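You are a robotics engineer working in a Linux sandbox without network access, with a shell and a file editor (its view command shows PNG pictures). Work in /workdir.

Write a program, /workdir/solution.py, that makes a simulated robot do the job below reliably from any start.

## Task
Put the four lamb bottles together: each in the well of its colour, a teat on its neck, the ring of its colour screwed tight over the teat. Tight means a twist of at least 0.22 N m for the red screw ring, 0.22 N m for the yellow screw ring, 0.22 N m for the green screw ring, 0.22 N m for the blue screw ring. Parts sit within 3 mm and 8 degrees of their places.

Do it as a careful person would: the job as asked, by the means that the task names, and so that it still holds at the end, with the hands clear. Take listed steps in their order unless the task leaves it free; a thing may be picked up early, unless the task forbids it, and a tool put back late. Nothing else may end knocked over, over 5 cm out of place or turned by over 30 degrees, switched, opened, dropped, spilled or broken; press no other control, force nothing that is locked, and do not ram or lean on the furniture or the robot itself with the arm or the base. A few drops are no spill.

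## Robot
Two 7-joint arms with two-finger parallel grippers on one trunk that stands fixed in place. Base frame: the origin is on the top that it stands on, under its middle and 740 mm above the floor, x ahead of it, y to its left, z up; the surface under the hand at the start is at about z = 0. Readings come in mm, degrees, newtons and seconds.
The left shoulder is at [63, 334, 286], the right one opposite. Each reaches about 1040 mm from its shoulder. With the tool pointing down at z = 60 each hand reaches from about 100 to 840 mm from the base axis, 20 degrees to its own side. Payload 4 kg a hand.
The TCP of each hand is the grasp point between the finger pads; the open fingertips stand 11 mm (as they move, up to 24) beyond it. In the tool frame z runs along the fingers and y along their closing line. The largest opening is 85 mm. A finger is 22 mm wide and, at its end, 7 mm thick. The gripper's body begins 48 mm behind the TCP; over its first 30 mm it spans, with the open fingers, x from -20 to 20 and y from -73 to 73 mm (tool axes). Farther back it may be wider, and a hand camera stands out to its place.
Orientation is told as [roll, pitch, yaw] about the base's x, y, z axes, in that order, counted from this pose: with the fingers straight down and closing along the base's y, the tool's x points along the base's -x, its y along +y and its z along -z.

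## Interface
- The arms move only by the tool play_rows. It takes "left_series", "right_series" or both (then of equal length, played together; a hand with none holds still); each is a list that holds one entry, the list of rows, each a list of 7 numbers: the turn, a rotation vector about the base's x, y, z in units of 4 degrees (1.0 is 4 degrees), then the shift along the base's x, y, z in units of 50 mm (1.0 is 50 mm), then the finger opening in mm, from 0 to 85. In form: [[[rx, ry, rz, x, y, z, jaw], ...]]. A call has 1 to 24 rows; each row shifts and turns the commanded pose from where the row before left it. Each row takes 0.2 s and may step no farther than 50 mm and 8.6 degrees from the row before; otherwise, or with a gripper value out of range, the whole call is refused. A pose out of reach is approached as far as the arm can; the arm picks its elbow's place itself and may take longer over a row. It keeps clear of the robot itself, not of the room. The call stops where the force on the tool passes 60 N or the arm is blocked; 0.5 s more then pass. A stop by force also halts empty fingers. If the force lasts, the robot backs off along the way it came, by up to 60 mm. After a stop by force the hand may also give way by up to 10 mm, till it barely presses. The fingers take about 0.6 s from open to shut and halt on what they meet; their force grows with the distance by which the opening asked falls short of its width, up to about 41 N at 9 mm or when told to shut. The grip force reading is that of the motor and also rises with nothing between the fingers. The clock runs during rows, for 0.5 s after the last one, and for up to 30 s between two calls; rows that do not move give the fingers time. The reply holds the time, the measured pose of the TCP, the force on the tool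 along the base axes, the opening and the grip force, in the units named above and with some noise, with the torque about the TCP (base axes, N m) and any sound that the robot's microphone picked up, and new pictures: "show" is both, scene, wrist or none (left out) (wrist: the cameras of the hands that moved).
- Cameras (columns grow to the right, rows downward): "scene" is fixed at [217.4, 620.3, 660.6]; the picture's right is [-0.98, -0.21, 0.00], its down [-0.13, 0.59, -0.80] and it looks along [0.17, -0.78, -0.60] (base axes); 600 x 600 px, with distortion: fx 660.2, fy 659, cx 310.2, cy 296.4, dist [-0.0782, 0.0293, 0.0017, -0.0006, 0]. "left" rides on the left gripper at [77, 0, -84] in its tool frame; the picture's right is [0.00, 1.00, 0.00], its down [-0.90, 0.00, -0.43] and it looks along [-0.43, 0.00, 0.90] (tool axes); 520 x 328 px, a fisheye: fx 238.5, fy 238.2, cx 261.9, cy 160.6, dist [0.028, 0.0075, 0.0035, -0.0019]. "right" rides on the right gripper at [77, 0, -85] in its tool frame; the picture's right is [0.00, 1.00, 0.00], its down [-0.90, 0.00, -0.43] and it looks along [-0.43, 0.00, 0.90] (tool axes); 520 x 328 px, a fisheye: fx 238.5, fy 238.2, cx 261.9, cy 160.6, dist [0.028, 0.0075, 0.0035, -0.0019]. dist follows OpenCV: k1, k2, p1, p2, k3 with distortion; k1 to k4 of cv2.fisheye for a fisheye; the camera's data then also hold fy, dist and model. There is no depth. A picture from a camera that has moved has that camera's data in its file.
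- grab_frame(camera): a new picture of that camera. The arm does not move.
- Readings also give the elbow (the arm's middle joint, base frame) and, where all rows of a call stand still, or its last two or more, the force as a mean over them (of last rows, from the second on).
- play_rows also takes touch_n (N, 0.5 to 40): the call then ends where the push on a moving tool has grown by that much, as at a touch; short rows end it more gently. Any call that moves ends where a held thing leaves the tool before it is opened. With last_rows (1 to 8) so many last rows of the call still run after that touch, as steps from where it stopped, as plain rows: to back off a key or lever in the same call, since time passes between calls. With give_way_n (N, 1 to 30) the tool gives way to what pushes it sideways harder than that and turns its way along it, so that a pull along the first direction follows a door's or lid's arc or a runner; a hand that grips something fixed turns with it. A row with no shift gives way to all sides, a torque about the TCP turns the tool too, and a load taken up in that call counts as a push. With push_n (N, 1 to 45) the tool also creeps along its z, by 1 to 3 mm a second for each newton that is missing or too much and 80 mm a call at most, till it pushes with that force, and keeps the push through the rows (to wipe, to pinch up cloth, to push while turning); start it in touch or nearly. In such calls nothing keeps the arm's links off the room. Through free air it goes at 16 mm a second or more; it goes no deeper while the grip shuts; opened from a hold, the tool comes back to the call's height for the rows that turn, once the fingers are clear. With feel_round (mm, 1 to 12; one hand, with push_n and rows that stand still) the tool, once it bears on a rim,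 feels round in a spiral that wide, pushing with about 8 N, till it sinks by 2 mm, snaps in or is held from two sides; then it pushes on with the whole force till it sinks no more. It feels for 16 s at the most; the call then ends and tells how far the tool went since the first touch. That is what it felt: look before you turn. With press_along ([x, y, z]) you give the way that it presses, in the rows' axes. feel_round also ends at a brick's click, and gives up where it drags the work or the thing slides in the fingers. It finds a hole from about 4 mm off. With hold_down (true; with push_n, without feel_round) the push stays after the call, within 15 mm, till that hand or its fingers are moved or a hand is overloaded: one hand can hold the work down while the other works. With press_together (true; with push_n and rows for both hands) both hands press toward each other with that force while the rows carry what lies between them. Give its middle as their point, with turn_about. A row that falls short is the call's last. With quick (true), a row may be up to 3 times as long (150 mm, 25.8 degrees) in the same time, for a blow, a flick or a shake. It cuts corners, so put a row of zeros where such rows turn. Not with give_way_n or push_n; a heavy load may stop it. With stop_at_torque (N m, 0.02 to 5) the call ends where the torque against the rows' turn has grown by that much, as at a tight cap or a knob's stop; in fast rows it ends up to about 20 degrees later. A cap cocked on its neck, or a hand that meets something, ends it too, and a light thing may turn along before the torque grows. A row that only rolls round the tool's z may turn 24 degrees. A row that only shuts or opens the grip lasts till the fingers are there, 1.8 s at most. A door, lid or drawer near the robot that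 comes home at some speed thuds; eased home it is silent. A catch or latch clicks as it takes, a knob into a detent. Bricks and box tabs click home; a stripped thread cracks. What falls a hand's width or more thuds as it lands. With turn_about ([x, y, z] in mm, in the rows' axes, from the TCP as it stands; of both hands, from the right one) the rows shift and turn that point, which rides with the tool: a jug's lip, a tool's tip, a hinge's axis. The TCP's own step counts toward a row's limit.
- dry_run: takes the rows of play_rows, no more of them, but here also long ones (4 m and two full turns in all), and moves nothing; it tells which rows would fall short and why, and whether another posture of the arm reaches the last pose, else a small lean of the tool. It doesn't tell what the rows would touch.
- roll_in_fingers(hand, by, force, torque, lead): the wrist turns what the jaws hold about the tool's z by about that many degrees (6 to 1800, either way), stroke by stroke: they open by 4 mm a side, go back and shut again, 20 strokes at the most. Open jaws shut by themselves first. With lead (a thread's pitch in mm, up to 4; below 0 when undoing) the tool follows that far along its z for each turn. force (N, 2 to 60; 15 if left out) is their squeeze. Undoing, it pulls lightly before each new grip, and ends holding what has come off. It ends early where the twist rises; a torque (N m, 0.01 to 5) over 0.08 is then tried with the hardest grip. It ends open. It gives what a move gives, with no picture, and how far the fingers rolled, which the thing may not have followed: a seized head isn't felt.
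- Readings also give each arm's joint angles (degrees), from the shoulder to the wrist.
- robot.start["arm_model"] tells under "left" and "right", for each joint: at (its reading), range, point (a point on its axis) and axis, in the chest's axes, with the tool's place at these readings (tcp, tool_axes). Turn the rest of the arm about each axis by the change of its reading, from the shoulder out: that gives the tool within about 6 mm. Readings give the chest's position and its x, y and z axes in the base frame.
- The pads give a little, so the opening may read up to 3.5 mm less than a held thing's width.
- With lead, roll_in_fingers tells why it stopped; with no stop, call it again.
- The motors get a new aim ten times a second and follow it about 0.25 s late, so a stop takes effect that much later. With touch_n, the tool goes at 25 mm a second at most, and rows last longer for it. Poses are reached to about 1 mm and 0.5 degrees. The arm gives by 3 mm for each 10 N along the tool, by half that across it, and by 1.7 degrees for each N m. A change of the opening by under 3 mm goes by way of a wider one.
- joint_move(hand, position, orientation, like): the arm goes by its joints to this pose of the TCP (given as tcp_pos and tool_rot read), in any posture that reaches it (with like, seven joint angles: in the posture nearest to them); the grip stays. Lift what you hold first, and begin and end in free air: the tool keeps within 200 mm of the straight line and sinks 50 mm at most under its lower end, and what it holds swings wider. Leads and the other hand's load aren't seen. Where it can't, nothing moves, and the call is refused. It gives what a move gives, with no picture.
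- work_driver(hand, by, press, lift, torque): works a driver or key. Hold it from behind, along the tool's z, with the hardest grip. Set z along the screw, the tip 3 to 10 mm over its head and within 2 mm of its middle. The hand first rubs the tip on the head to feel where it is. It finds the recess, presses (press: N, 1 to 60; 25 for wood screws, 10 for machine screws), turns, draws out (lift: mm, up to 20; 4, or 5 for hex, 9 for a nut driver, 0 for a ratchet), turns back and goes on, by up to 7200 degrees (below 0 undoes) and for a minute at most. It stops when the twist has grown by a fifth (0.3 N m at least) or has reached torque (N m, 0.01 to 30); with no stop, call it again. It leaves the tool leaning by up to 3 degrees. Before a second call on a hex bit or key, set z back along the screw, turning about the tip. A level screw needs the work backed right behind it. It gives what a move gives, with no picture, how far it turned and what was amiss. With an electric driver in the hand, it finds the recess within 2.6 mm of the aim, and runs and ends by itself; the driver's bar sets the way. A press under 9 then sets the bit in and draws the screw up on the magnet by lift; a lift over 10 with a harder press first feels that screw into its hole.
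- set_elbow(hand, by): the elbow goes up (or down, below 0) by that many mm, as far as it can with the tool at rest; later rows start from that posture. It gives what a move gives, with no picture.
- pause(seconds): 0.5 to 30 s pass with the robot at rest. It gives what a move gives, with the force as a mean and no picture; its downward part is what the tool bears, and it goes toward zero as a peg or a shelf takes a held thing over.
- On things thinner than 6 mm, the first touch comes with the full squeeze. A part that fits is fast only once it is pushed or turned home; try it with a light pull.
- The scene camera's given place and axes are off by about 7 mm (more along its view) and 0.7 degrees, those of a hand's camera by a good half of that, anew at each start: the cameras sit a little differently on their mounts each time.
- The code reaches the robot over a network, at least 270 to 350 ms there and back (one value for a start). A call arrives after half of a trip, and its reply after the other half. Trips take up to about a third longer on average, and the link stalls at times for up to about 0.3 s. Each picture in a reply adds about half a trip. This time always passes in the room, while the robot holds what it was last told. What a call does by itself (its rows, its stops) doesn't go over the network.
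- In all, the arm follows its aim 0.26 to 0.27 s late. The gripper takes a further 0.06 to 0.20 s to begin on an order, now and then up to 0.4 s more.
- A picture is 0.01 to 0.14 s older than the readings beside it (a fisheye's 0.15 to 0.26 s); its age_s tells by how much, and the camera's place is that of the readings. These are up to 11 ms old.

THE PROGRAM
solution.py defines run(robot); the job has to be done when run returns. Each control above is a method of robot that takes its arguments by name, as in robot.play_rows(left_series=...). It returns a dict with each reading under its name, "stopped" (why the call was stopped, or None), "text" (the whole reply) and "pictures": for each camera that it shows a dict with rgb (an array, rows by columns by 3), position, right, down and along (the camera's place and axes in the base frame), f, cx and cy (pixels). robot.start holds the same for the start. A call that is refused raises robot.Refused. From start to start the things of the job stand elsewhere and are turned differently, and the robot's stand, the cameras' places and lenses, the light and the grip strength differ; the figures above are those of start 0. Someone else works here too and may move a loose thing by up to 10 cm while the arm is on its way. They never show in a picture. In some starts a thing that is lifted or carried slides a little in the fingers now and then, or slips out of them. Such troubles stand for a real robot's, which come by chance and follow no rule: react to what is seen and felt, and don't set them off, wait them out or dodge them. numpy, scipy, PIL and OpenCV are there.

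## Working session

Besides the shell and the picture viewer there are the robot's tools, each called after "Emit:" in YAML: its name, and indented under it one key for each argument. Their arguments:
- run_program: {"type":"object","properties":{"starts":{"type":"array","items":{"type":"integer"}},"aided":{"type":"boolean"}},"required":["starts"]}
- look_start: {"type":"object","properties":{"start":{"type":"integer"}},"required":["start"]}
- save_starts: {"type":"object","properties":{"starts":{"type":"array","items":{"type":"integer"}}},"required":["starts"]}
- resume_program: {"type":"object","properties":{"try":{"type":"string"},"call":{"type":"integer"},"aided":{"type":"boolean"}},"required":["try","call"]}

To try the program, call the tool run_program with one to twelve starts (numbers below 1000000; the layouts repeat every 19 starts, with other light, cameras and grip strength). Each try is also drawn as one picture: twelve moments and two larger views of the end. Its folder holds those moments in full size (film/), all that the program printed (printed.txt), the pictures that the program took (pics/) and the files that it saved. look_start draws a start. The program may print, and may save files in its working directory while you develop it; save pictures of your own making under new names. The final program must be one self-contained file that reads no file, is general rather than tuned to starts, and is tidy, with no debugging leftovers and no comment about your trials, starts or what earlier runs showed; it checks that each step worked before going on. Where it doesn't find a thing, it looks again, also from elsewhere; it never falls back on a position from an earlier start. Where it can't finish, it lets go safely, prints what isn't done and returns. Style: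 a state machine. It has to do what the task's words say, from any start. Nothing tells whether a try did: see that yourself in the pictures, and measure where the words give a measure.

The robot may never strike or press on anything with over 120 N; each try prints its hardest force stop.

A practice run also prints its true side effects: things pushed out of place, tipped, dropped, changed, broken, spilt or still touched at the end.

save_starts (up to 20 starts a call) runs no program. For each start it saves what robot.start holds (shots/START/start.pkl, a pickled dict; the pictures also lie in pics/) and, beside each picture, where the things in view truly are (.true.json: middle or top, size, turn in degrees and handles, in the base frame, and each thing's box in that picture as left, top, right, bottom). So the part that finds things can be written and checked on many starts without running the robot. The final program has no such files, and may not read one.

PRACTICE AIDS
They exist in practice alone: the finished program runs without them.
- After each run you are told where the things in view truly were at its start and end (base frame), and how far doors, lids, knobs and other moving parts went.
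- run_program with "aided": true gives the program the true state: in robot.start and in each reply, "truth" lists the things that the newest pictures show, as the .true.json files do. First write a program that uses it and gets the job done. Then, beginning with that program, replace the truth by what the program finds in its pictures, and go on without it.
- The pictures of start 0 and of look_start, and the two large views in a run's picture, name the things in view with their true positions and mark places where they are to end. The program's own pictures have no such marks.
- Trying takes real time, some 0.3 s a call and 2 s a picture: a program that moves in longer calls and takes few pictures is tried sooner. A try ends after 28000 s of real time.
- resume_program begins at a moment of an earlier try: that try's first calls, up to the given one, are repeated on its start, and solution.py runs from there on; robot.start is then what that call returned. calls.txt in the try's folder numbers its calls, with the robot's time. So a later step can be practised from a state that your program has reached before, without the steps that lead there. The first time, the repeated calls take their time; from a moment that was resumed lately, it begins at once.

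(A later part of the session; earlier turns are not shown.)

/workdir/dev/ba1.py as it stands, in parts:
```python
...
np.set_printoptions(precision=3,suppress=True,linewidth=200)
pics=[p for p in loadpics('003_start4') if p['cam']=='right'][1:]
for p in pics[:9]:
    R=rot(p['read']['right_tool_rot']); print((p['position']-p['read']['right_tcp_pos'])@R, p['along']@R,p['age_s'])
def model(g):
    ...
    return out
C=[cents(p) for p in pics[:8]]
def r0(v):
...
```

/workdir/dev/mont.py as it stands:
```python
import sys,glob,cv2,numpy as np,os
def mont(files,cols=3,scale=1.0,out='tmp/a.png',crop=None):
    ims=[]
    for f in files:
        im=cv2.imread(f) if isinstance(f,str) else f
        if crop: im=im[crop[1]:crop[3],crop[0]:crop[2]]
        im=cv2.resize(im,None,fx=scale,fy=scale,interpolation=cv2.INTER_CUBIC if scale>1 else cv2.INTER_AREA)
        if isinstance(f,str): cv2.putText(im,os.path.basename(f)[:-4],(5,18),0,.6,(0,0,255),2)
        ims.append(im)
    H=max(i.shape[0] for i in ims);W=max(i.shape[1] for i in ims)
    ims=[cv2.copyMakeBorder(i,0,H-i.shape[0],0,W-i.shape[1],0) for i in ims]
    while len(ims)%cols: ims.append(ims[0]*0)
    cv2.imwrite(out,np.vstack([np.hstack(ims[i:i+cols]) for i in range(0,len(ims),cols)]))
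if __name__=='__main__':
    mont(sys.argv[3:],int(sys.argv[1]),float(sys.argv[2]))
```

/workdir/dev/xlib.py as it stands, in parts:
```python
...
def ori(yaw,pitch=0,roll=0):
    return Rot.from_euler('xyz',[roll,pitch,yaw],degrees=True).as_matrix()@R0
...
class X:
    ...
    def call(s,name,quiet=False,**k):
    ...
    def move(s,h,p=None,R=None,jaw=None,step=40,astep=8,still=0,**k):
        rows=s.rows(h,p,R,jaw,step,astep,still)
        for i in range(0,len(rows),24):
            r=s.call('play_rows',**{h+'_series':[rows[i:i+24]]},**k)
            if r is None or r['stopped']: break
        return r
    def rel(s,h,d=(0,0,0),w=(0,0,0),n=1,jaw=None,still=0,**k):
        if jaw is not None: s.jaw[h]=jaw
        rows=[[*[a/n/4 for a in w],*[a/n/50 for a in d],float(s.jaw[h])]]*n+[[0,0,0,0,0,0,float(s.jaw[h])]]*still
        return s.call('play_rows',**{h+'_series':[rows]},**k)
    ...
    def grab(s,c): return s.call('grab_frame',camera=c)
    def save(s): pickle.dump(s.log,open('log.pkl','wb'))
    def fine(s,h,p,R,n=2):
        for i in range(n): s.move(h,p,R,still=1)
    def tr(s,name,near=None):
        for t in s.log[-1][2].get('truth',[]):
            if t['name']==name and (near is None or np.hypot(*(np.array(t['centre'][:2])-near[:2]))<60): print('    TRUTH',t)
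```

```bash
cd /workdir/runs/004_start4; grep -v "^left_\|^right_\|^chest\|grab_frame\|^clock" printed.txt | cut -c1-250 | sed "s/'size': [^]]*],//; s/play_rows //; s/ rt [0-9.]*//; s/ M \[[^]]*\]//"; ls pics | grep png | tr '\n' ' '
```

```text
1 right t 1.9 [399.4, -520.6, 329.8] [0.3, -0.1, 0.0] F [0.0, -0.3, -0.3] o 85.2 0.0 q [-78, 47, -103, 88, 46, 100, 161]  
2 joint_move left t 4.7 [330.2, -60.3, 259.7] [-0.1, 0.0, -30.0] F [-0.7, -0.2, -0.2] o 85.2 0.1 q [54, 25, -2, 84, 1, 72, 154]  
3 left t 6.5 [330.4, -99.0, 181.1] [0.0, -0.1, 0.2] F [0.5, 0.2, -0.3] o 85.2 0.0 q [60, 33, 4, 85, -2, 62, 124]  
5 left t 8.7 [300.0, -100.6, 159.4] [-0.2, 25.2, -0.3] F [-0.2, -0.4, 0.6] o 85.2 0.1 q [47, 44, -4, 74, -17, 79, 136]  
7 left t 11.6 [329.4, -99.5, 159.3] [0.2, -25.2, 0.2] F [-1.2, -0.1, 0.2] o 85.2 0.0 q [86, 32, 20, 101, 20, 42, 96]  
9 left t 14.4 [300.6, -61.0, 160.6] [24.9, -0.1, -45.2] F [-0.4, -0.8, -0.1] o 85.2 0.0 q [76, 36, 5, 89, 21, 67, 143]  
11 left t 17.5 [280.0, -99.4, 180.4] [-0.1, 0.3, -90.2] F [-0.8, -1.3, 0.3] o 85.2 0.0 q [30, 43, -58, 89, 38, 70, 176]  
13 left t 20.1 [258.1, -99.2, 186.8] [0.1, 0.1, -121.5] F [0.1, -0.4, -0.9] o 85.2 0.1 q [32, 82, -118, 90, 81, 117, 175]  left hand out of reach, approached as far as the arm can: row 5 (row 5: joint 6, 7 at it
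15 left t 21.6 [257.0, -98.7, 187.1] [0.2, -0.2, -121.9] F [-0.8, 0.3, 0.8] o 85.2 0.0 q [32, 82, -118, 91, 81, 117, 175]  left hand out of reach, approached as far as the arm can: row 1 (row 1: joint 6, 7 at its 
17 left t 23.8 [379.9, -99.2, 220.8] [0.0, -0.1, -89.8] F [0.5, 0.4, -0.8] o 85.2 0.1 q [21, 68, -99, 73, 72, 104, 171]  
18 left t 26.2 [328.4, 209.8, 220.2] [0.1, -0.1, -46.0] F [-0.1, 0.1, 0.3] o 85.2 0.1 q [-28, 62, -116, 118, 54, 97, 127]  
20 left t 28.4 [325.7, 209.7, 88.2] [0.2, 0.3, -46.1] F [0.8, -0.3, -0.3] o 85.2 0.0 q [-24, 74, -100, 131, 71, 87, 119]  
21 left t 29.6 [327.5, 210.0, 87.5] [-0.3, 0.2, -46.1] F [0.2, 0.0, -0.6] o 85.2 0.0 q [-25, 74, -100, 130, 71, 87, 120]  
22 left t 30.9 [327.0, 209.9, 87.9] [-0.2, -0.3, -46.1] F [0.0, 0.0, 0.8] o 85.2 0.1 q [-25, 74, -100, 131, 72, 87, 119]  
24 left t 33.1 [327.1, 209.8, 88.0] [-0.2, -0.4, -46.1] F [0.3, 0.2, 0.6] o 52.0 21.2 q [-25, 74, -100, 131, 72, 87, 119]  
    TRUTH {'name': 'yellow bottle', 'centre': [327.0, 210.0, 64.0],  'yaw': -136.0, 'tilt': 0, 'foot_top_z': [0.0, 128.0]}
26 left t 35.1 [326.6, 209.2, 240.4] [0.3, 0.0, -46.0] F [-0.4, 0.6, -1.3] o 52.0 21.6 q [-28, 60, -118, 116, 51, 99, 128]  
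27 pause 
28 left t 39.9 [266.1, -58.9, 239.6] [-0.1, -0.1, -89.8] F [0.0, -0.5, -0.6] o 52.0 21.7 q [20, 62, -102, 91, 62, 100, 152]  
30 left t 42.7 [264.0, -62.2, 151.1] [-0.1, 0.2, -90.1] F [-0.9, -0.2, -0.4] o 52.0 22.1 q [21, 69, -96, 99, 68, 93, 149]  
31 left t 43.9 [264.9, -61.2, 149.8] [-0.1, 0.2, -90.1] F [-0.2, -0.2, -0.8] o 52.0 21.1 q [20, 70, -96, 99, 69, 93, 149]  
32 left t 45.1 [264.8, -61.2, 149.7] [0.3, -0.1, -90.1] F [0.5, 0.4, 0.8] o 52.0 22.1 q [20, 69, -96, 100, 69, 92, 148]  
    TRUTH {'name': 'yellow bottle', 'centre': [265.0, -61.0, 126.0],  'yaw': 180.0, 'tilt': 1, 'foot_top_z': [61.0, 190.0]}
34 left t 47.2 [265.5, -60.8, 130.0] [0.3, -0.1, -90.1] F [-0.2, -0.6, -0.7] o 52.0 21.8 q [21, 72, -95, 101, 71, 92, 147]  
35 left t 49.7 [265.1, -60.2, 98.2] [0.3, -0.1, -90.2] F [-0.3, 0.4, 1.2] o 52.0 22.1 q [20, 74, -92, 103, 74, 88, 146] stopped in row 8 (left hand): the force on the tool changed by as much as was asked; the co
    TRUTH {'name': 'yellow bottle', 'centre': [265.0, -60.0, 74.0],  'yaw': 180.0, 'tilt': 0, 'foot_top_z': [10.0, 139.0]}
37 left t 51.7 [265.2, -60.3, 98.1] [0.3, -0.1, -90.1] F [0.3, 0.3, -0.9] o 69.9 0.1 q [20, 74, -92, 103, 74, 88, 146]  
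    TRUTH {'name': 'yellow bottle', 'centre': [266.0, -60.0, 74.0],  'yaw': 180.0, 'tilt': 0, 'foot_top_z': [10.0, 138.0]}
39 left t 53.5 [265.0, -60.5, 170.4] [-0.1, -0.1, -89.8] F [0.4, -0.1, -0.2] o 69.9 0.1 q [20, 68, -98, 98, 67, 94, 149]  
41 left t 55.4 [264.5, -61.8, 219.8] [-0.1, 0.0, -89.8] F [1.4, 0.5, 0.5] o 69.9 0.1 q [20, 63, -100, 93, 62, 98, 152]  
43 left t 58.2 [400.8, -136.0, 219.5] [0.0, -0.1, -90.2] F [0.3, 1.0, -0.4] o 39.8 0.1 q [30, 78, -115, 63, 91, 118, 176]  left hand out of reach, approached as far as the arm can: row 5 (row 5: joint 6, 7 at its 
44 left t 60.2 [410.9, -141.9, 51.2] [0.1, 0.2, -89.8] F [0.5, 0.7, -0.1] o 39.8 0.1 q [24, 85, -94, 72, 87, 95, 173]  
45 left t 61.4 [409.4, -140.0, 52.7] [0.0, -0.1, -90.2] F [0.0, -0.2, -0.2] o 39.8 0.1 q [24, 85, -94, 72, 87, 95, 173]  
47 left t 63.6 [409.7, -140.0, 52.9] [0.0, -0.1, -90.1] F [0.5, -0.5, 0.2] o 13.3 22.0 q [24, 85, -94, 72, 87, 95, 173]  
    TRUTH {'name': 'rubber teat', 'centre': [409.0, -141.0, 27.0],  'yaw': 150.0, 'tilt': 1, 'foot_top_z': [0.0, 54.0]}
49 left t 66.1 [408.2, -140.5, 193.7] [0.3, -0.1, -89.8] F [-0.1, 0.5, 0.6] o 13.3 22.2 q [30, 82, -117, 64, 95, 117, 176]  left hand out of reach, approached as far as the arm can: row 5 (row 5: joint 6, 7 at its
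50 joint_move right t 77.3 [360.3, -330.2, 249.8] [-0.2, -40.0, 80.1] F [0.3, 0.0, 0.8] o 85.2 0.1 q [-39, 13, -3, 119, -37, 72, -45]  
51 right t 78.9 [399.5, -230.2, 249.8] [0.6, -59.9, 79.4] F [0.0, 0.0, -0.1] o 85.2 0.2 q [-35, 24, -7, 124, -57, 72, -33]  
53 right t 81.2 [360.3, -400.8, 280.4] [-0.1, -40.2, 80.0] F [0.0, 0.3, -0.6] o 85.2 0.0 q [-43, 16, 3, 108, -33, 84, -42]  
54 left t 83.2 [263.7, -59.3, 229.1] [0.2, -0.1, -89.8] F [-0.4, 0.1, -1.1] o 13.3 22.3 q [21, 65, -104, 93, 64, 102, 150]  
56 left t 84.8 [264.6, -61.7, 195.2] [-0.2, 0.1, -89.8] F [0.6, -0.3, -0.4] o 13.3 21.9 q [21, 68, -102, 95, 66, 98, 149]  
57 left t 86.0 [265.0, -60.7, 195.3] [0.3, -0.1, -90.3] F [-0.3, 0.0, -0.5] o 13.3 22.1 q [21, 67, -102, 96, 66, 98, 150]  
58 left t 87.2 [264.2, -60.3, 195.2] [-0.2, 0.2, -89.8] F [-0.2, -0.3, -0.3] o 13.3 22.5 q [21, 67, -102, 96, 66, 98, 149]  
    TRUTH {'name': 'rubber teat', 'centre': [264.0, -61.0, 170.0],  'yaw': 150.0, 'tilt': 0, 'foot_top_z': [142.0, 197.0]}
60 left t 89.9 [264.4, -59.5, 184.9] [-0.2, 0.2, -89.8] F [0.4, 0.5, 1.2] o 13.3 21.6 q [21, 69, -101, 97, 67, 98, 148] stopped in row 7 (left hand): the force on the tool changed by as much as was asked; the c
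    TRUTH {'name': 'rubber teat', 'centre': [264.0, -61.0, 159.0],  'yaw': 150.0, 'tilt': 0, 'foot_top_z': [132.0, 186.0]}
62 left t 92.2 [264.4, -59.6, 184.9] [-0.1, 0.2, -89.8] F [0.3, 0.5, -0.6] o 40.1 0.1 q [21, 69, -101, 97, 67, 98, 148]  
    TRUTH {'name': 'rubber teat', 'centre': [265.0, -60.0, 159.0],  'yaw': 150.0, 'tilt': 0, 'foot_top_z': [132.0, 186.0]}
64 left t 94.0 [264.4, -60.8, 240.2] [-0.1, -0.1, -90.1] F [0.3, 0.0, -0.6] o 40.1 0.1 q [21, 64, -104, 91, 63, 102, 152]  
66 left t 96.2 [291.0, -56.0, 238.9] [-0.2, -0.3, -116.7] F [0.0, -0.4, 0.1] o 60.0 0.2 q [24, 76, -119, 90, 74, 118, 175]  left hand out of reach, approached as far as the arm can: row 4 (row 4: joint 6, 7 at i
67 left t 97.2 [290.6, -56.0, 238.1] [-0.1, -0.2, -117.1] F [1.2, 0.5, 0.1] o 60.0 0.0 q [24, 76, -119, 90, 74, 118, 176]  left hand out of reach, approached as far as the arm can: row 1 (row 1: joint 6, 7 at it
69 left t 98.7 [290.2, -55.3, 236.0] [-0.1, -0.2, -117.1] F [-0.1, 0.7, 0.5] o 60.0 0.0 q [24, 76, -118, 90, 74, 117, 175]  left hand out of reach, approached as far as the arm can: row 1 (row 1: joint 6, 7 at i
70 left t 99.7 [289.2, -54.5, 233.0] [0.4, -0.3, -117.6] F [0.1, -0.5, -0.8] o 60.0 0.1 q [24, 76, -118, 91, 74, 117, 175]  left hand out of reach, approached as far as the arm can: row 1 (row 1: joint 6, 7 at
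71 left t 100.7 [288.7, -54.0, 230.8] [0.4, -0.3, -118.1] F [-0.3, 0.3, 0.9] o 60.0 0.0 q [24, 77, -119, 92, 74, 118, 175]  left hand out of reach, approached as far as the arm can: row 1 (row 1: joint 6, 7 at 
74 left t 103.4 [288.7, -54.0, 230.7] [0.4, -0.3, -118.1] F [0.5, -0.4, 0.8] o 0.0 16.1 q [24, 77, -119, 92, 74, 118, 175]  
    TRUTH {'name': 'yellow screw ring', 'centre': [355.0, -45.0, 9.0],  'yaw': -99.0, 'tilt': 0, 'foot_top_z': [0.0, 17.0]}
76 left t 104.8 [287.7, -53.4, 230.6] [0.4, -0.3, -118.1] F [0.1, -0.2, -0.3] o 0.0 16.9 q [24, 77, -119, 92, 74, 118, 175]  left hand out of reach, approached as far as the arm can: row 1 (row 1: joint 6, 7 at i
77 left t 106.7 [264.5, -59.9, 229.9] [0.3, -0.1, -90.5] F [-0.4, 0.0, -0.7] o 0.0 17.5 q [22, 66, -106, 93, 65, 103, 150]  
79 left t 108.3 [264.3, -60.4, 214.6] [0.3, -0.1, -90.0] F [0.7, -0.2, -0.3] o 0.0 17.2 q [22, 67, -104, 94, 66, 102, 149]  
80 left t 109.5 [265.3, -61.1, 214.5] [-0.4, -0.2, -90.0] F [0.0, 0.5, -0.4] o 0.0 17.0 q [21, 68, -105, 94, 66, 102, 150]  
    TRUTH {'name': 'yellow screw ring', 'centre': [355.0, -45.0, 9.0],  'yaw': -99.0, 'tilt': 0, 'foot_top_z': [0.0, 17.0]}
82 left t 111.2 [264.3, -62.0, 210.0] [0.1, -0.4, -90.0] F [0.1, 1.1, -2.5] o 0.0 12.4 q [21, 68, -104, 94, 66, 101, 149] stopped in row 2 (left hand): the force on the tool passed its limit at 68 N (the readin
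83 left t 112.4 [264.1, -65.4, 209.8] [1.5, -1.6, -90.0] F [-0.1, 0.3, 4.7] o 0.0 12.2 q [21, 67, -104, 96, 67, 100, 148] stopped in row 2 (left hand): the force on the tool passed its limit at 70 N (the readings
    TRUTH {'name': 'yellow screw ring', 'centre': [355.0, -45.0, 9.0],  'yaw': -99.0, 'tilt': 0, 'foot_top_z': [0.0, 17.0]}
85 left t 114.2 [264.2, -65.8, 209.9] [1.5, -1.6, -90.0] F [-0.2, 0.8, 3.9] o 0.0 16.8 q [21, 67, -104, 96, 67, 100, 148] stopped in row 3 (left hand): the force on the tool changed by as much as was asked; the c
    TRUTH {'name': 'yellow screw ring', 'centre': [355.0, -45.0, 9.0],  'yaw': -99.0, 'tilt': 0, 'foot_top_z': [0.0, 17.0]}
87 roll_in_fingers left t 116.9 [263.9, -65.1, 211.0] [1.5, -1.6, -90.0] F [-0.1, 1.2, -0.6] o 0.0 17.2 q [21, 67, -104, 96, 67, 100, 148] the jaws are shut, and hold nothing stops so far: 2, the hardest at 70 N | fingers 
stops so far: 2, the hardest at 70 N
fingers rolled: 0.0
strokes: 0
stopped: the jaws are shut, and hold nothing
    TRUTH {'name': 'yellow screw ring', 'centre': [355.0, -45.0, 9.0],  'yaw': -99.0, 'tilt': 0, 'foot_top_z': [0.0, 17.0]}
    TRUTH {'name': 'rubber teat', 'centre': [265.0, -61.0, 159.0],  'yaw': 150.0, 'tilt': 0, 'foot_top_z': [132.0, 186.0]}
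89 left t 118.6 [265.5, -60.1, 229.5] [1.5, -1.7, -90.0] F [1.2, 0.2, 0.3] o 0.0 16.8 q [21, 65, -105, 94, 65, 101, 149]  stops so far: 2, the hardest at 70 N
000_left.png 000_right.png 000_scene.png 005_left.png 007_left.png 010_left.png 012_left.png 015_left.png 017_left.png 019_left.png 023_left.png 028_left.png 030_left.png 035_left.png 040_left.png 044_left.png 047_left.png 049_left.png 051_left.png 056_left.png 059_left.png 064_right.png 068_left.png 072_left.png 075_left.png 077_left.png 079_left.png 083_left.png 087_left.png 088_scene.png 090_left.png 093_left.png 097_left.png 100_left.png 103_left.png 105_left.png 107_left.png 
```

View /workdir/runs/004_start4/film.png

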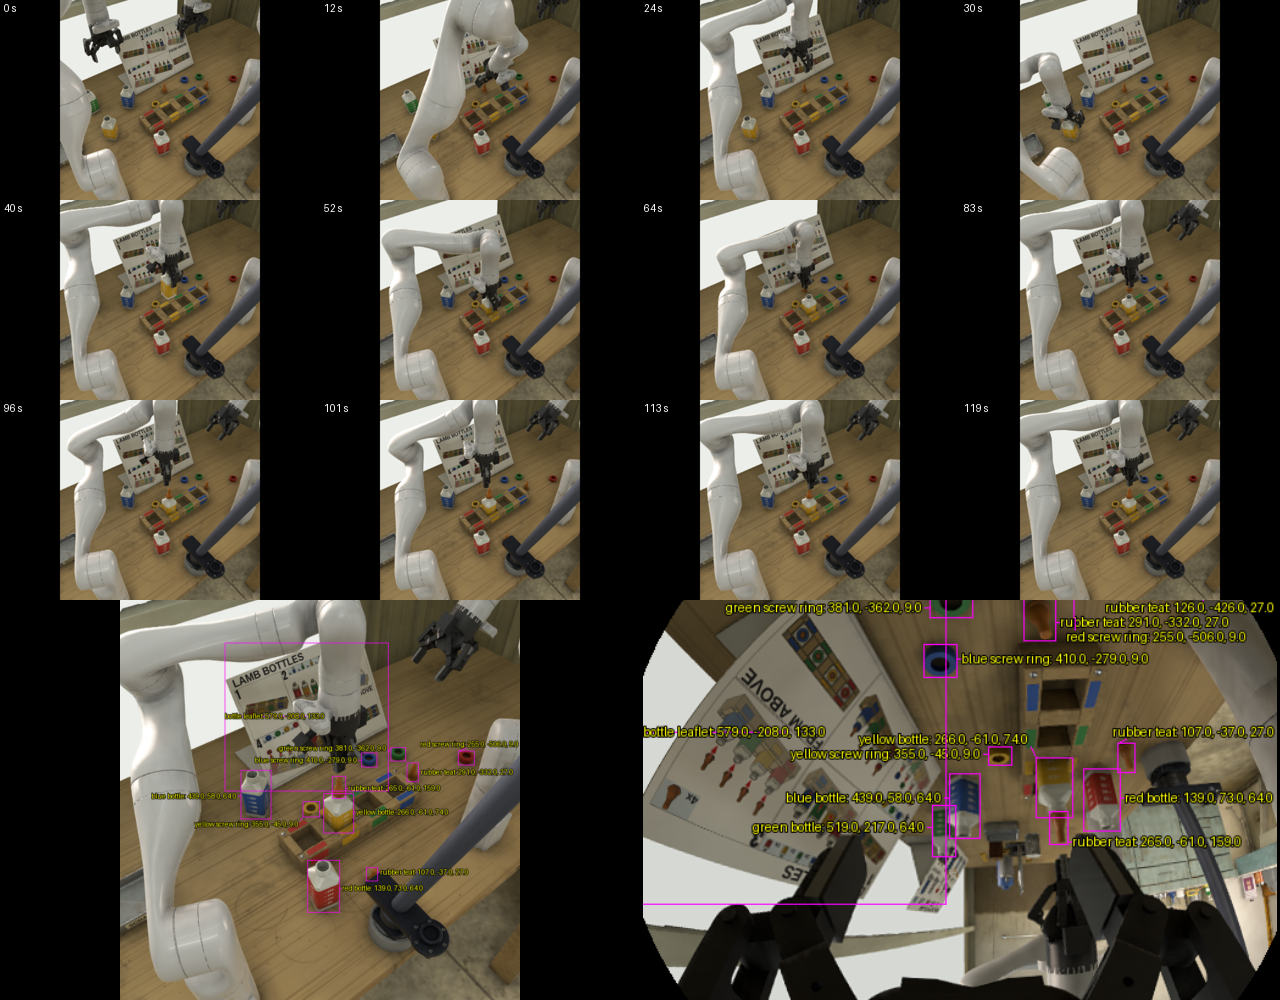

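```bash
cd /workdir; python3 dev/mont.py 3 1.25 runs/004_start4/pics/0{23,35,40,47,49,51,56,68,72,77,79}_left.png runs/004_start4/pics/064_right.png
sed -e "s/003_start4/004_start4/; s/=='right'\]\[1:\]/=='left'][1:10]/; s/right_tool/left_tool/; s/right_tcp/left_tcp/; s/pics\[:8\]/pics[:6]/; s/ba1.pkl/ba2.pkl/" dev/ba1.py > dev/ba2.py; python3 dev/ba2.py | tail -7
```

```text
[ 265.917 -103.484  -90.014   50.69    87.099   38.103   -2.093   -1.168    1.075   -0.202    0.025    0.34 ]
[ 265.469 -104.013  -89.96    50.361   88.005   38.141   47.906   13.802] [-2.676 -2.935  1.209 -0.558  0.05   0.271] [0. 0. 0. 0.]
[ 0.017  0.017  0.008  0.052  0.023  0.015  0.026  0.021  0.058  0.059  0.037  0.013  0.012  0.008 15.    15.    15.    15.   ]
[(176, 0.21), (176, 0.22), (92, 0.21), (116, 0.17), (140, 0.21), (150, 0.27), (147, 0.25), (86, 0.2), (66, 0.19)]
[ 265.416 -103.976  -89.977   50.215   88.034   38.161   47.912   13.803] [-2.391 -3.452  0.454 -0.333  0.298  0.301] [ 0.004  1.31  -1.349 -0.002]
[0.018 0.018 0.008 0.057 0.023 0.015 0.026 0.021 0.085 0.08  0.139 0.045 0.053 0.009 0.001 0.264 0.206 0.   ]
[(176, 0.19), (176, 0.22), (92, 0.18), (116, 0.18), (141, 0.2), (150, 0.27), (147, 0.22), (85, 0.18), (68, 0.17)]
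```

View /workdir/tmp/a.png

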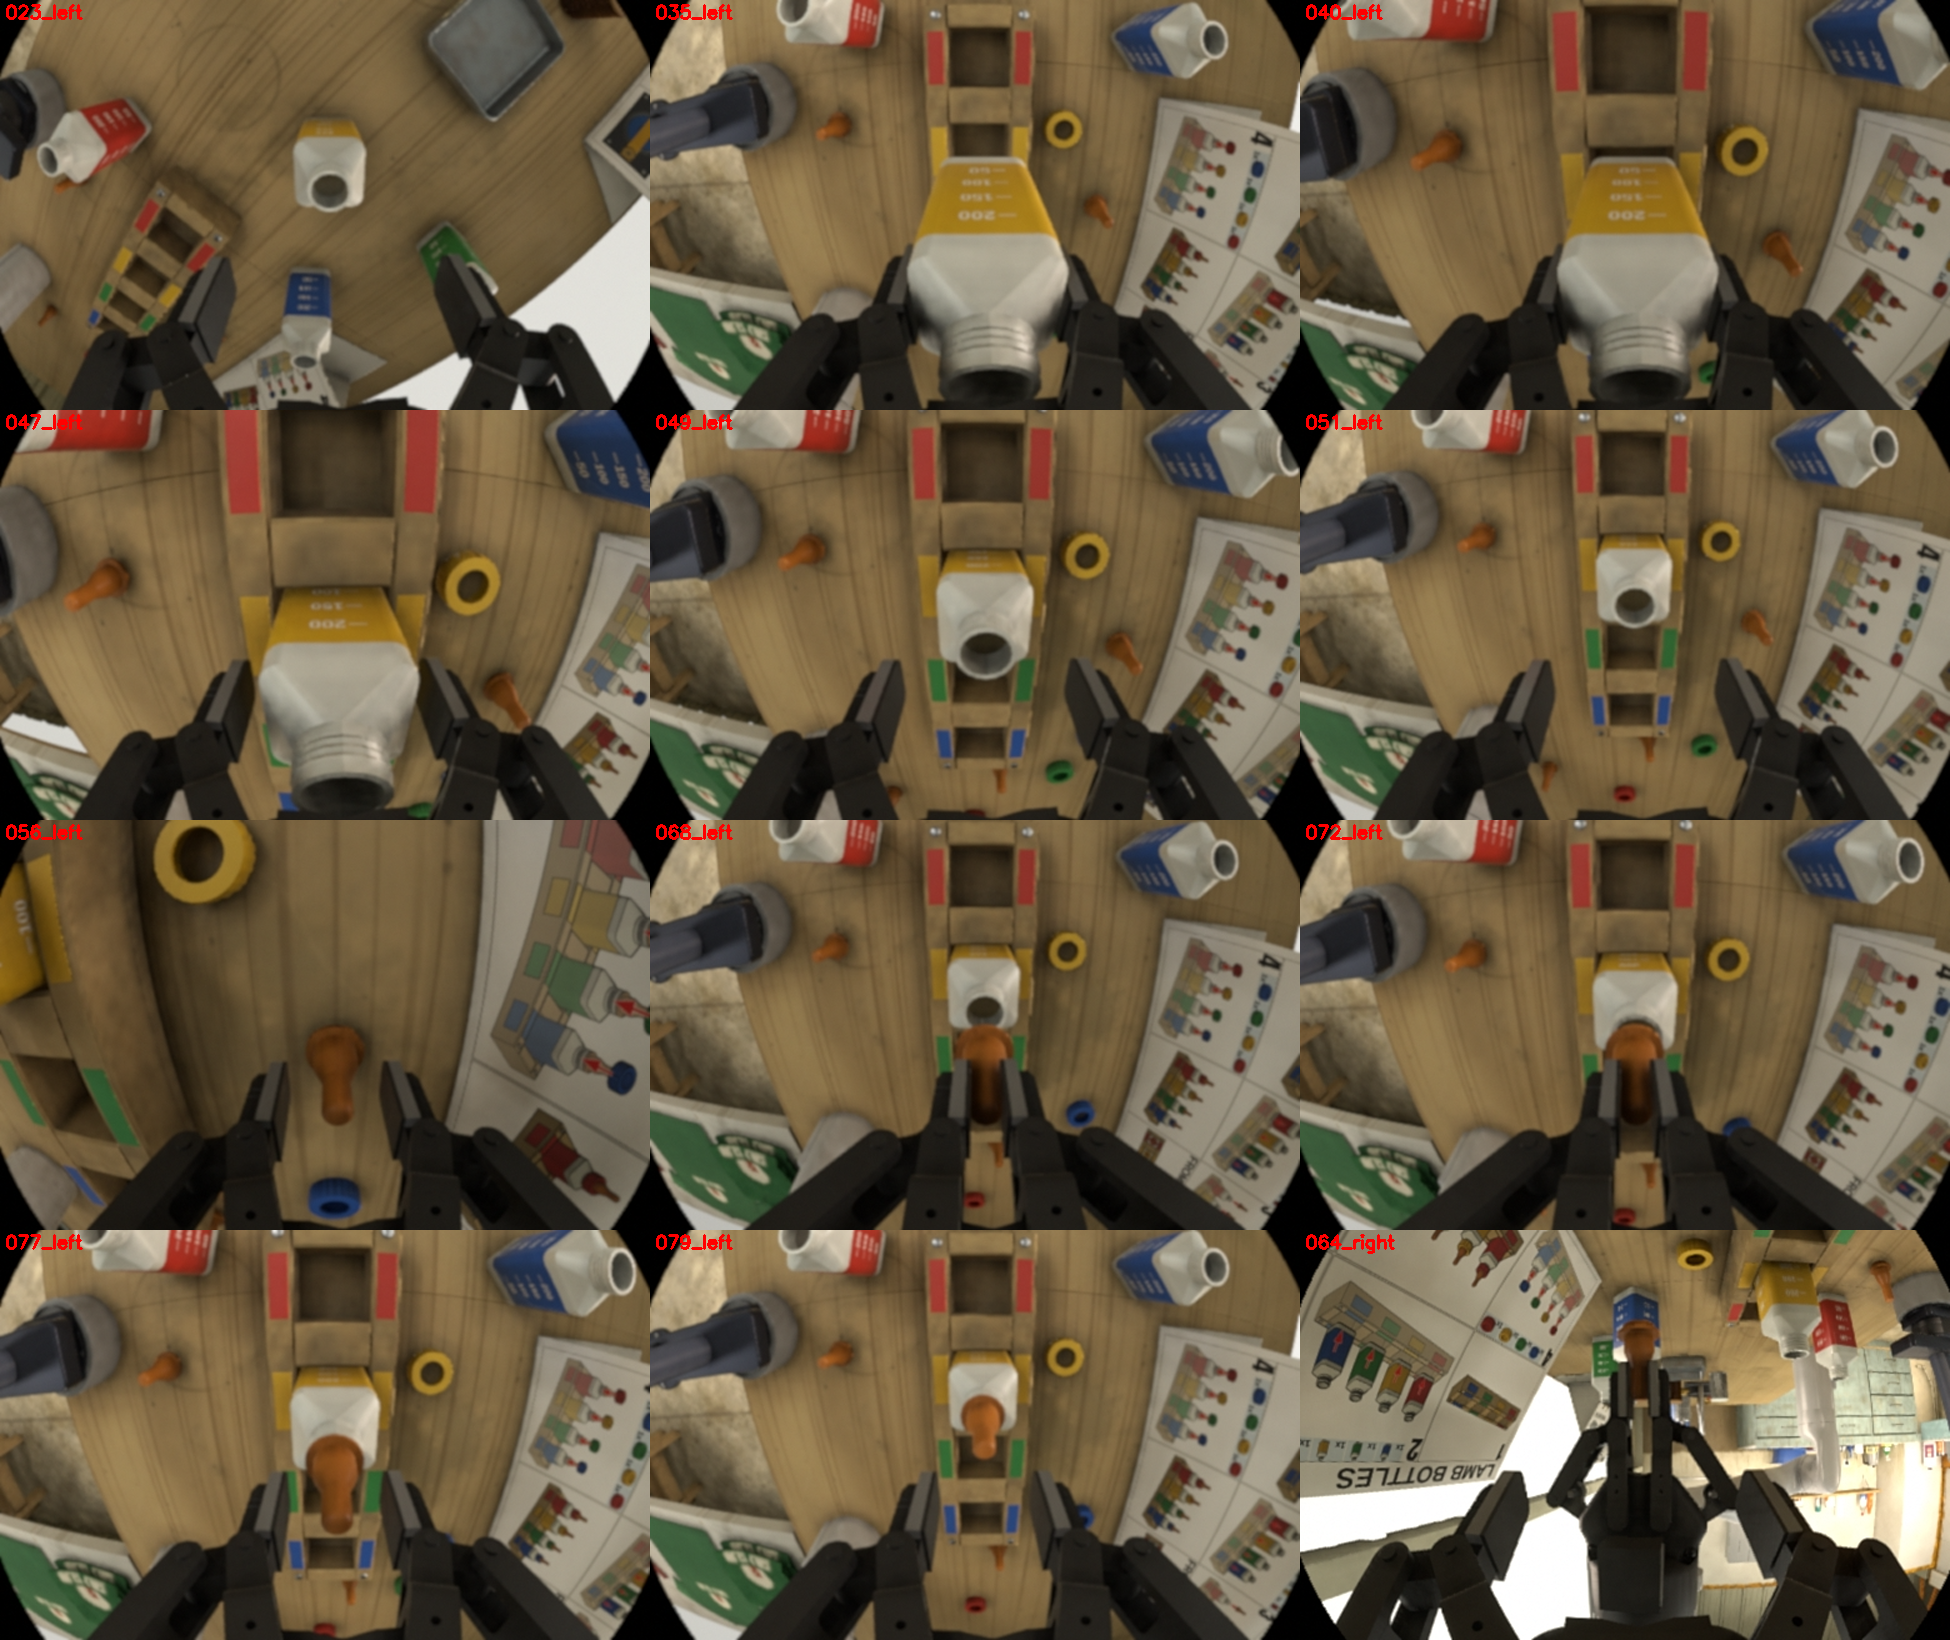

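```bash
cd /workdir; cat > dev/x3.py <<'E'
def run(robot):
    print(robot.start.keys())
    x=X(robot); h='left'
    try:
        W=np.array([265.4,-60.1,0])
        G=np.array([355,-45,0.])
        x.rel(h,jaw=60,still=1)
        x.call('joint_move',hand=h,position=[355,-45,240],orientation=[0,0,90],like=[52,25,0,85,0,70,38])
        x.move(h,G+[0,0,100],ori(180),still=1); x.grab(h)
        x.move(h,G+[0,0,26],ori(180),touch_n=8)
        x.rel(h,[0,0,-20],n=10,touch_n=3)
        x.rel(h,[0,0,10],jaw=48,still=3)
        x.rel(h,[0,0,-20],n=10,touch_n=3)
        x.fine(h,G+[0,0,25],ori(180)); x.grab(h)
        x.rel(h,jaw=0,still=2); x.grab(h); x.tr('yellow screw ring')
        x.move(h,G+[0,0,230],ori(180))
        x.move(h,W+[0,0,230],ori(90),still=1); x.grab(h)
        x.move('right',[290,-230,200],ori(90,-50),still=1); x.grab('right')
        x.move('right',[265,-170,165],ori(90,-70),still=1); x.grab('right')
        x.fine(h,W+[0,0,215],ori(90),2); x.grab(h); x.tr('yellow screw ring')
        x.rel(h,[0,0,-30],n=6,touch_n=5); x.grab(h); x.tr('yellow screw ring')
        x.rel(h,[0,0,-40],n=20,touch_n=5); x.grab(h); x.tr('yellow screw ring'); x.grab('right')
        x.move('right',[290,-270,200],ori(90,-50),still=1); x.grab('right')
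        r=x.call('roll_in_fingers',hand=h,by=900,force=15,torque=0.3,lead=3); print(r['text']); x.grab(h); x.tr('yellow screw ring'); x.tr('rubber teat',W)
        x.move(h,W+[0,0,230],None,still=1); x.grab(h)
        x.move(h,W+[0,0,230],ori(90),jaw=85,still=3); x.grab('right')
        x.move(h,W+[0,0,230],ori(180),jaw=85,still=3); x.grab('right')
        x.move('right',[265,-270,300],ori(90,-70),still=1); x.grab('right')
        x.move(h,W+[0,0,230],ori(90),jaw=85,still=3); x.grab('right')
        x.move(h,W+[0,0,230],ori(90),jaw=55,still=3); x.grab('right')
    finally: x.save()
E
cat dev/xlib.py dev/x3.py > solution.py; sed -n 62,66p runs/004_start4/calls.txt
```

```text
62 92.2 s play_rows
63 92.4 s grab_frame
64 94.0 s play_rows
65 94.3 s grab_frame
66 96.2 s play_rows
```

Emit:
resume_program:
  try: "004_start4"
  call: 64
  aided: true

```text
start 4: the program ran to its end; ended at 220 s after 45 calls; force stops 0; side effects: none; picture: runs/005_start4/film.png
truly, at the start (base frame, mm): red bottle middle [139.0, 73.0, 64.0], turned -101.0 degrees; rubber teat middle [410.0, -141.0, 27.0], turned 150.0 degrees; yellow bottle middle [327.0, 210.0, 64.0], turned -136.0 degrees; rubber teat middle [291.0, -332.0, 27.0], turned -73.0 degrees; green bottle middle [519.0, 217.0, 64.0], turned 94.0 degrees; rubber teat middle [107.0, -37.0, 27.0], turned -158.0 degrees; blue bottle middle [439.0, 58.0, 64.0], turned 131.0 degrees; rubber teat middle [126.0, -426.0, 27.0], turned -76.0 degrees; red screw ring middle [255.0, -506.0, 9.0], turned 80.0 degrees; yellow screw ring middle [355.0, -45.0, 9.0], turned -99.0 degrees; green screw ring middle [381.0, -362.0, 9.0], turned -159.0 degrees; blue screw ring middle [410.0, -279.0, 9.0], turned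 -156.0 degrees; bottle leaflet middle [579.0, -208.0, 133.0], turned -88.0 degrees; scrap tray middle [370.0, 410.0, 15.0], turned -90.0 degrees
truly, at the end (base frame, mm): red bottle middle [139.0, 73.0, 64.0], turned -101.0 degrees; rubber teat middle [266.0, -61.0, 159.0], turned 150.0 degrees; yellow bottle middle [265.0, -61.0, 74.0], turned -180.0 degrees; rubber teat middle [291.0, -332.0, 27.0], turned -73.0 degrees; green bottle middle [519.0, 217.0, 64.0], turned 94.0 degrees; rubber teat middle [107.0, -37.0, 27.0], turned -158.0 degrees; blue bottle middle [439.0, 58.0, 64.0], turned 131.0 degrees; red screw ring middle [255.0, -506.0, 9.0], turned 80.0 degrees; yellow screw ring middle [265.0, -61.0, 138.0], turned -9.0 degrees; green screw ring middle [381.0, -362.0, 9.0], turned -159.0 degrees; blue screw ring middle [410.0, -279.0, 9.0], turned -156.0 degrees; bottle leaflet middle [579.0, -208.0, 133.0], turned -88.0 degrees
04, 0.0]
right_opening: 85.2
right_gripper_force: 0.0
right_joint angles: [-37.9, 20.6, -0.3, 132.4, -40.5, 68.9, -22.7]
right_elbow: [175.5, -426.3, 678.1]
chest position: [-0.2, -0.2, 285.9]
chest axes: [[1.0, 0.0, 0.0], [0.0, 1.0, 0.0], [0.0, 0.0, 1.0]]
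fingers rolled: 900.0
strokes: 6
32 grab_frame rt 1.4 
    TRUTH {'name': 'yellow screw ring', 'centre': [265.0, -61.0, 138.0], 'size': [41.0, 41.0, 17.0], 'yaw': -12.0, 'tilt': 0, 'foot_top_z': [129.0, 146.0]}
    TRUTH {'name': 'rubber teat', 'centre': [265.0, -61.0, 159.0], 'size': [30.0, 30.0, 54.0], 'yaw': 146.0, 'tilt': 0, 'foot_top_z': [132.0, 186.0]}
33 play_rows left t 208.8 rt 1.0 [265.9, -60.0, 229.7] [-0.7, -0.1, -90.0] F [0.5, -0.1, -0.6] M [0.02, -0.06, -0.04] o 12.4 22.2 q [19, 45, -78, 92, 44, 80, 168]  
34 grab_frame rt 1.2 
35 play_rows left t 211.3 rt 1.8 [264.7, -59.8, 229.8] [-0.3, -0.1, -121.9] F [0.4, -0.5, 0.4] M [0.01, -0.01, 0.0] o 84.7 0.1 q [27, 77, -119, 92, 73, 117, 175]  left hand out of reach, approached as far as the arm can: row 5 (row 5: joint 6, 7 at its end (1 is at the shoulder); short by 1.0 mm and 7.0 degrees)
36 play_rows left t 212.5 rt 0.5 [264.6, -59.8, 229.9] [-0.3, -0.1, -121.9] F [0.1, 0.1, 0.4] M [0.02, 0.0, -0.01] o 84.7 0.1 q [27, 77, -119, 92, 73, 117, 175]  
37 grab_frame rt 1.0 
38 play_rows left t 213.9 rt 0.6 [263.7, -59.3, 230.0] [-0.3, -0.1, -121.9] F [0.1, 0.4, 0.1] M [0.01, -0.01, 0.02] o 84.7 0.2 q [27, 77, -119, 92, 73, 117, 175]  left hand out of reach, approached as far as the arm can: row 1 (row 1: joint 6, 7 at its end (1 is at the shoulder); short by 1.0 mm and 7.0 degrees)
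39 grab_frame rt 0.9 
40 play_rows right t 216.0 rt 0.9 [264.1, -270.8, 301.0] [-0.5, -70.0, 90.4] F [0.3, -0.5, 0.5] M [-0.03, 0.0, 0.04] o 85.2 0.1 q [-48, 21, 2, 129, -38, 94, -19]  
41 grab_frame rt 1.0 
42 play_rows left t 217.4 rt 0.6 [262.8, -59.0, 228.7] [-0.3, -0.1, -122.4] F [-0.2, -0.3, -0.5] M [0.02, 0.05, -0.02] o 84.7 0.1 q [27, 77, -119, 93, 73, 117, 176]  left hand out of reach, approached as far as the arm can: row 1 (row 1: joint 6, 7 at its end (1 is at the shoulder); short by 1.0 mm and 7.0 degrees)
43 grab_frame rt 0.9 
44 play_rows left t 219.4 rt 0.9 [262.3, -58.4, 228.9] [-0.3, -0.1, -122.4] F [0.0, 0.2, 0.1] M [0.02, 0.03, 0.04] o 54.9 0.1 q [27, 77, -119, 93, 73, 117, 175]  left hand out of reach, approached as far as the arm can: row 1 (row 1: joint 6, 7 at its end (1 is at the shoulder); short by 1.0 mm and 7.0 degrees)
45 grab_frame rt 1.1
```

```bash
cd /workdir; cat > dev/pr.sh <<'E'
grep -v "^left_\|^right_\|^chest\|grab_frame\|^clock" runs/$1/printed.txt | cut -c1-${2:-330} | sed "s/'size': [^]]*],//; s/play_rows //"
E
sh dev/pr.sh 005_start4 | head -36
```

```text
dict_keys(['stopped', 'text', 'clock', 'left_tcp_pos', 'left_tool_rot', 'left_force', 'left_moment', 'left_opening', 'left_gripper_force', 'left_joint angles', 'left_elbow', 'right_tcp_pos', 'right_tool_rot', 'right_force', 'right_moment', 'right_opening', 'right_gripper_force', 'right_joint angles', 'right_elbow', "left joints 
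1 left t 95.6 rt 0.7 [264.6, -60.8, 239.9] [-0.1, -0.1, -90.0] F [-0.1, -0.8, 0.6] M [0.01, 0.02, 0.0] o 60.1 0.1 q [21, 64, -104, 91, 63, 102, 152]  
2 joint_move left t 102.3 rt 3.9 [355.1, -45.3, 240.3] [0.1, -0.3, 90.0] F [-0.3, -0.2, 0.1] M [0.0, 0.0, 0.01] o 60.1 0.1 q [50, 26, -2, 85, 1, 69, 37]  
3 left t 105.8 rt 2.0 [354.9, -45.4, 99.7] [-0.1, 0.2, -179.8] F [0.6, -0.8, 0.3] M [0.0, -0.02, -0.02] o 60.1 0.1 q [64, 37, 19, 98, -15, 48, -39]  
5 left t 110.0 rt 2.2 [355.2, -44.4, 26.1] [-0.1, 0.2, 179.7] F [-0.3, -0.4, -0.1] M [-0.04, -0.05, 0.0] o 60.1 0.1 q [62, 44, 16, 100, -18, 38, -36]  
6 left t 111.8 rt 1.7 [355.0, -44.7, 18.9] [-0.1, 0.1, 179.7] F [0.3, 1.5, 0.4] M [-0.02, 0.01, -0.02] o 60.1 0.1 q [62, 45, 15, 101, -18, 37, -36] stopped in row 5 (left hand): the force on the tool changed by as much as was asked; the commanded pose now lies on the row's line, as far along as the tool got stopped in 
7 left t 113.4 rt 0.9 [355.7, -44.9, 29.1] [-0.1, 0.2, 179.7] F [0.0, 0.4, -0.1] M [-0.01, 0.03, -0.04] o 47.8 0.0 q [62, 44, 16, 100, -18, 38, -36]  
8 left t 115.3 rt 0.9 [354.9, -44.7, 21.0] [0.0, 0.1, 179.7] F [-0.2, 0.3, -0.7] M [-0.01, 0.02, 0.0] o 47.8 0.1 q [62, 45, 15, 101, -18, 37, -36] stopped in row 6 (left hand): the force on the tool changed by as much as was asked; the commanded pose now lies on the row's line, as far along as the tool got stopped in r
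9 left t 116.5 rt 0.6 [355.9, -45.0, 25.3] [0.0, 0.2, -179.8] F [0.0, 0.1, -0.4] M [-0.03, -0.02, 0.03] o 47.8 0.1 q [62, 44, 16, 100, -18, 38, -36]  
10 left t 117.8 rt 1.5 [354.2, -45.2, 25.1] [0.0, 0.2, -179.8] F [0.1, -0.5, -0.8] M [0.0, 0.05, 0.02] o 47.8 0.0 q [62, 44, 16, 101, -18, 37, -36]  
12 left t 119.9 rt 1.4 [354.5, -44.7, 25.5] [-0.3, -0.2, 180.0] F [-0.1, -0.1, 0.0] M [-0.01, -0.04, -0.01] o 40.6 21.5 q [62, 44, 16, 100, -18, 38, -36]  
    TRUTH {'name': 'yellow screw ring', 'centre': [355.0, -45.0, 9.0],  'yaw': -98.0, 'tilt': 0, 'foot_top_z': [0.0, 17.0]}
14 left t 122.5 rt 2.1 [355.3, -45.0, 229.4] [0.0, 0.0, 180.0] F [0.4, -0.2, 0.1] M [0.0, 0.0, 0.01] o 40.6 22.1 q [65, 27, 20, 87, -10, 68, -43]  
15 left t 126.1 rt 3.4 [265.0, -60.6, 229.5] [0.1, 0.1, 89.7] F [-0.7, 0.2, -0.3] M [-0.01, -0.01, 0.02] o 40.6 22.2 q [61, 22, -2, 94, 1, 64, 28]  
17 right t 128.7 rt 2.1 [289.0, -229.9, 199.7] [0.3, -49.8, 89.9] F [-0.1, -0.1, 0.3] M [0.07, -0.01, 0.03] o 85.2 0.0 q [-35, 19, -5, 136, -45, 64, -25]  
19 right t 130.8 rt 2.0 [266.5, -169.8, 164.8] [-0.7, -70.2, 90.5] F [0.0, 0.3, -0.1] M [0.01, -0.01, 0.0] o 85.2 0.0 q [-40, 47, -10, 145, -60, 58, 6]  
21 left t 132.4 rt 1.2 [265.2, -59.9, 214.5] [0.1, 0.0, 90.3] F [-0.2, 0.5, 0.2] M [0.0, -0.01, -0.01] o 40.6 22.1 q [61, 23, -2, 95, 1, 62, 27]  
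22 left t 133.6 rt 1.4 [265.6, -60.3, 214.8] [0.1, 0.0, 89.8] F [0.3, 0.8, 0.1] M [0.02, -0.01, 0.0] o 40.6 21.9 q [61, 23, -2, 95, 1, 62, 28]  
    TRUTH {'name': 'yellow screw ring', 'centre': [266.0, -61.0, 198.0],  'yaw': 171.0, 'tilt': 0, 'foot_top_z': [189.0, 207.0]}
24 left t 136.1 rt 2.4 [266.0, -60.6, 184.6] [0.1, 0.0, 89.8] F [-0.5, -0.5, -0.4] M [0.02, 0.01, 0.03] o 40.6 21.4 q [61, 25, -2, 98, 1, 57, 27]  
    TRUTH {'name': 'yellow screw ring', 'centre': [266.0, -61.0, 168.0],  'yaw': 171.0, 'tilt': 0, 'foot_top_z': [159.0, 176.0]}
26 left t 139.9 rt 4.1 [265.5, -60.4, 164.5] [0.1, 0.0, 89.8] F [0.3, -0.1, 0.5] M [-0.02, 0.01, 0.01] o 40.6 21.3 q [60, 27, -2, 100, 1, 54, 27] stopped in row 13 (left hand): the force on the tool changed by as much as was asked; the commanded pose now lies on the row's line, as far along as the tool got stopped in r
    TRUTH {'name': 'yellow screw ring', 'centre': [266.0, -61.0, 148.0],  'yaw': 171.0, 'tilt': 2, 'foot_top_z': [139.0, 157.0]}
29 right t 142.4 rt 1.9 [290.4, -269.4, 200.8] [0.0, -50.0, 90.0] F [0.5, -0.6, -0.2] M [-0.03, -0.01, 0.02] o 85.2 0.0 q [-38, 20, 0, 132, -40, 69, -23]  
31 roll_in_fingers left t 206.9 rt 60.4 [266.0, -60.1, 159.3] [-0.7, 0.1, -90.1] F [-0.1, 0.0, 0.6] M [0.01, 0.02, 0.01] o 60.5 0.0 q [22, 47, -69, 98, 46, 69, 167]  fingers rolled: 900.0 | strokes: 6
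fingers rolled: 900.0
strokes: 6
    TRUTH {'name': 'yellow screw ring', 'centre': [265.0, -61.0, 138.0],  'yaw': -12.0, 'tilt': 0, 'foot_top_z': [129.0, 146.0]}
    TRUTH {'name': 'rubber teat', 'centre': [265.0, -61.0, 159.0],  'yaw': 146.0, 'tilt': 0, 'foot_top_z': [132.0, 186.0]}
33 left t 208.8 rt 1.0 [265.9, -60.0, 229.7] [-0.7, -0.1, -90.0] F [0.5, -0.1, -0.6] M [0.02, -0.06, -0.04] o 12.4 22.2 q [19, 45, -78, 92, 44, 80, 168]  
35 left t 211.3 rt 1.8 [264.7, -59.8, 229.8] [-0.3, -0.1, -121.9] F [0.4, -0.5, 0.4] M [0.01, -0.01, 0.0] o 84.7 0.1 q [27, 77, -119, 92, 73, 117, 175]  left hand out of reach, approached as far as the arm can: row 5 (row 5: joint 6, 7 at its end (1 is at the shoulder); short by 1.0 mm and 7.0 degrees)
36 left t 212.5 rt 0.5 [264.6, -59.8, 229.9] [-0.3, -0.1, -121.9] F [0.1, 0.1, 0.4] M [0.02, 0.0, -0.01] o 84.7 0.1 q [27, 77, -119, 92, 73, 117, 175]  
38 left t 213.9 rt 0.6 [263.7, -59.3, 230.0] [-0.3, -0.1, -121.9] F [0.1, 0.4, 0.1] M [0.01, -0.01, 0.02] o 84.7 0.2 q [27, 77, -119, 92, 73, 117, 175]  left hand out of reach, approached as far as the arm can: row 1 (row 1: joint 6, 7 at its end (1 is at the shoulder); short by 1.0 mm and 7.0 degrees)
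40 right t 216.0 rt 0.9 [264.1, -270.8, 301.0] [-0.5, -70.0, 90.4] F [0.3, -0.5, 0.5] M [-0.03, 0.0, 0.04] o 85.2 0.1 q [-48, 21, 2, 129, -38, 94, -19]  
42 left t 217.4 rt 0.6 [262.8, -59.0, 228.7] [-0.3, -0.1, -122.4] F [-0.2, -0.3, -0.5] M [0.02, 0.05, -0.02] o 84.7 0.1 q [27, 77, -119, 93, 73, 117, 176]  left hand out of reach, approached as far as the arm can: row 1 (row 1: joint 6, 7 at its end (1 is at the shoulder); short by 1.0 mm and 7.0 degrees)
44 left t 219.4 rt 0.9 [262.3, -58.4, 228.9] [-0.3, -0.1, -122.4] F [0.0, 0.2, 0.1] M [0.02, 0.03, 0.04] o 54.9 0.1 q [27, 77, -119, 93, 73, 117, 175]  left hand out of reach, approached as far as the arm can: row 1 (row 1: joint 6, 7 at its end (1 is at the shoulder); short by 1.0 mm and 7.0 degrees)
```

```bash
cd /workdir; cat > dev/x4.py <<'E'
def run(robot):
    x=X(robot); h='left'; x.jaw[h]=0
    try:
        W=np.array([265.4,-60.1,0])
        r=x.call('roll_in_fingers',hand=h,by=900,force=15,torque=0.3,lead=3); x.grab(h); x.tr('yellow screw ring'); x.tr('rubber teat',W);x.tr('yellow bottle')
        x.jaw[h]=50
        x.move(h,W+[0,0,152],ori(0),still=2)
        x.move(h,W+[0,0,152],ori(120),still=2)
        x.rel(h,jaw=0,still=3)
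        for i in range(14):
            x.rel(h,w=[0,0,-3],n=1,still=3)
            if i%3==0: x.grab(h); x.tr('yellow screw ring')
        x.grab(h); x.tr('yellow screw ring');x.tr('yellow bottle')
        for i in range(8):
            x.rel(h,w=[0,0,-10],n=2,still=3)
        x.grab(h); x.tr('yellow screw ring');x.tr('yellow bottle')
        x.rel(h,jaw=60,still=3)
        x.rel(h,[0,0,70],n=3)
    finally: x.save()
E
cat dev/xlib.py dev/x4.py > solution.py; grep -n roll runs/005_start4/calls.txt; ls runs/005_start4/pics/*.png | xargs -n1 basename | tr '\n' ' '
```

```text
95:95 206.9 s roll_in_fingers
085_left.png 094_left.png 096_left.png 100_left.png 102_right.png 104_right.png 108_left.png 110_left.png 112_left.png 113_right.png 116_right.png 119_left.png 121_left.png 124_right.png 126_right.png 128_right.png 130_right.png 133_right.png 
```

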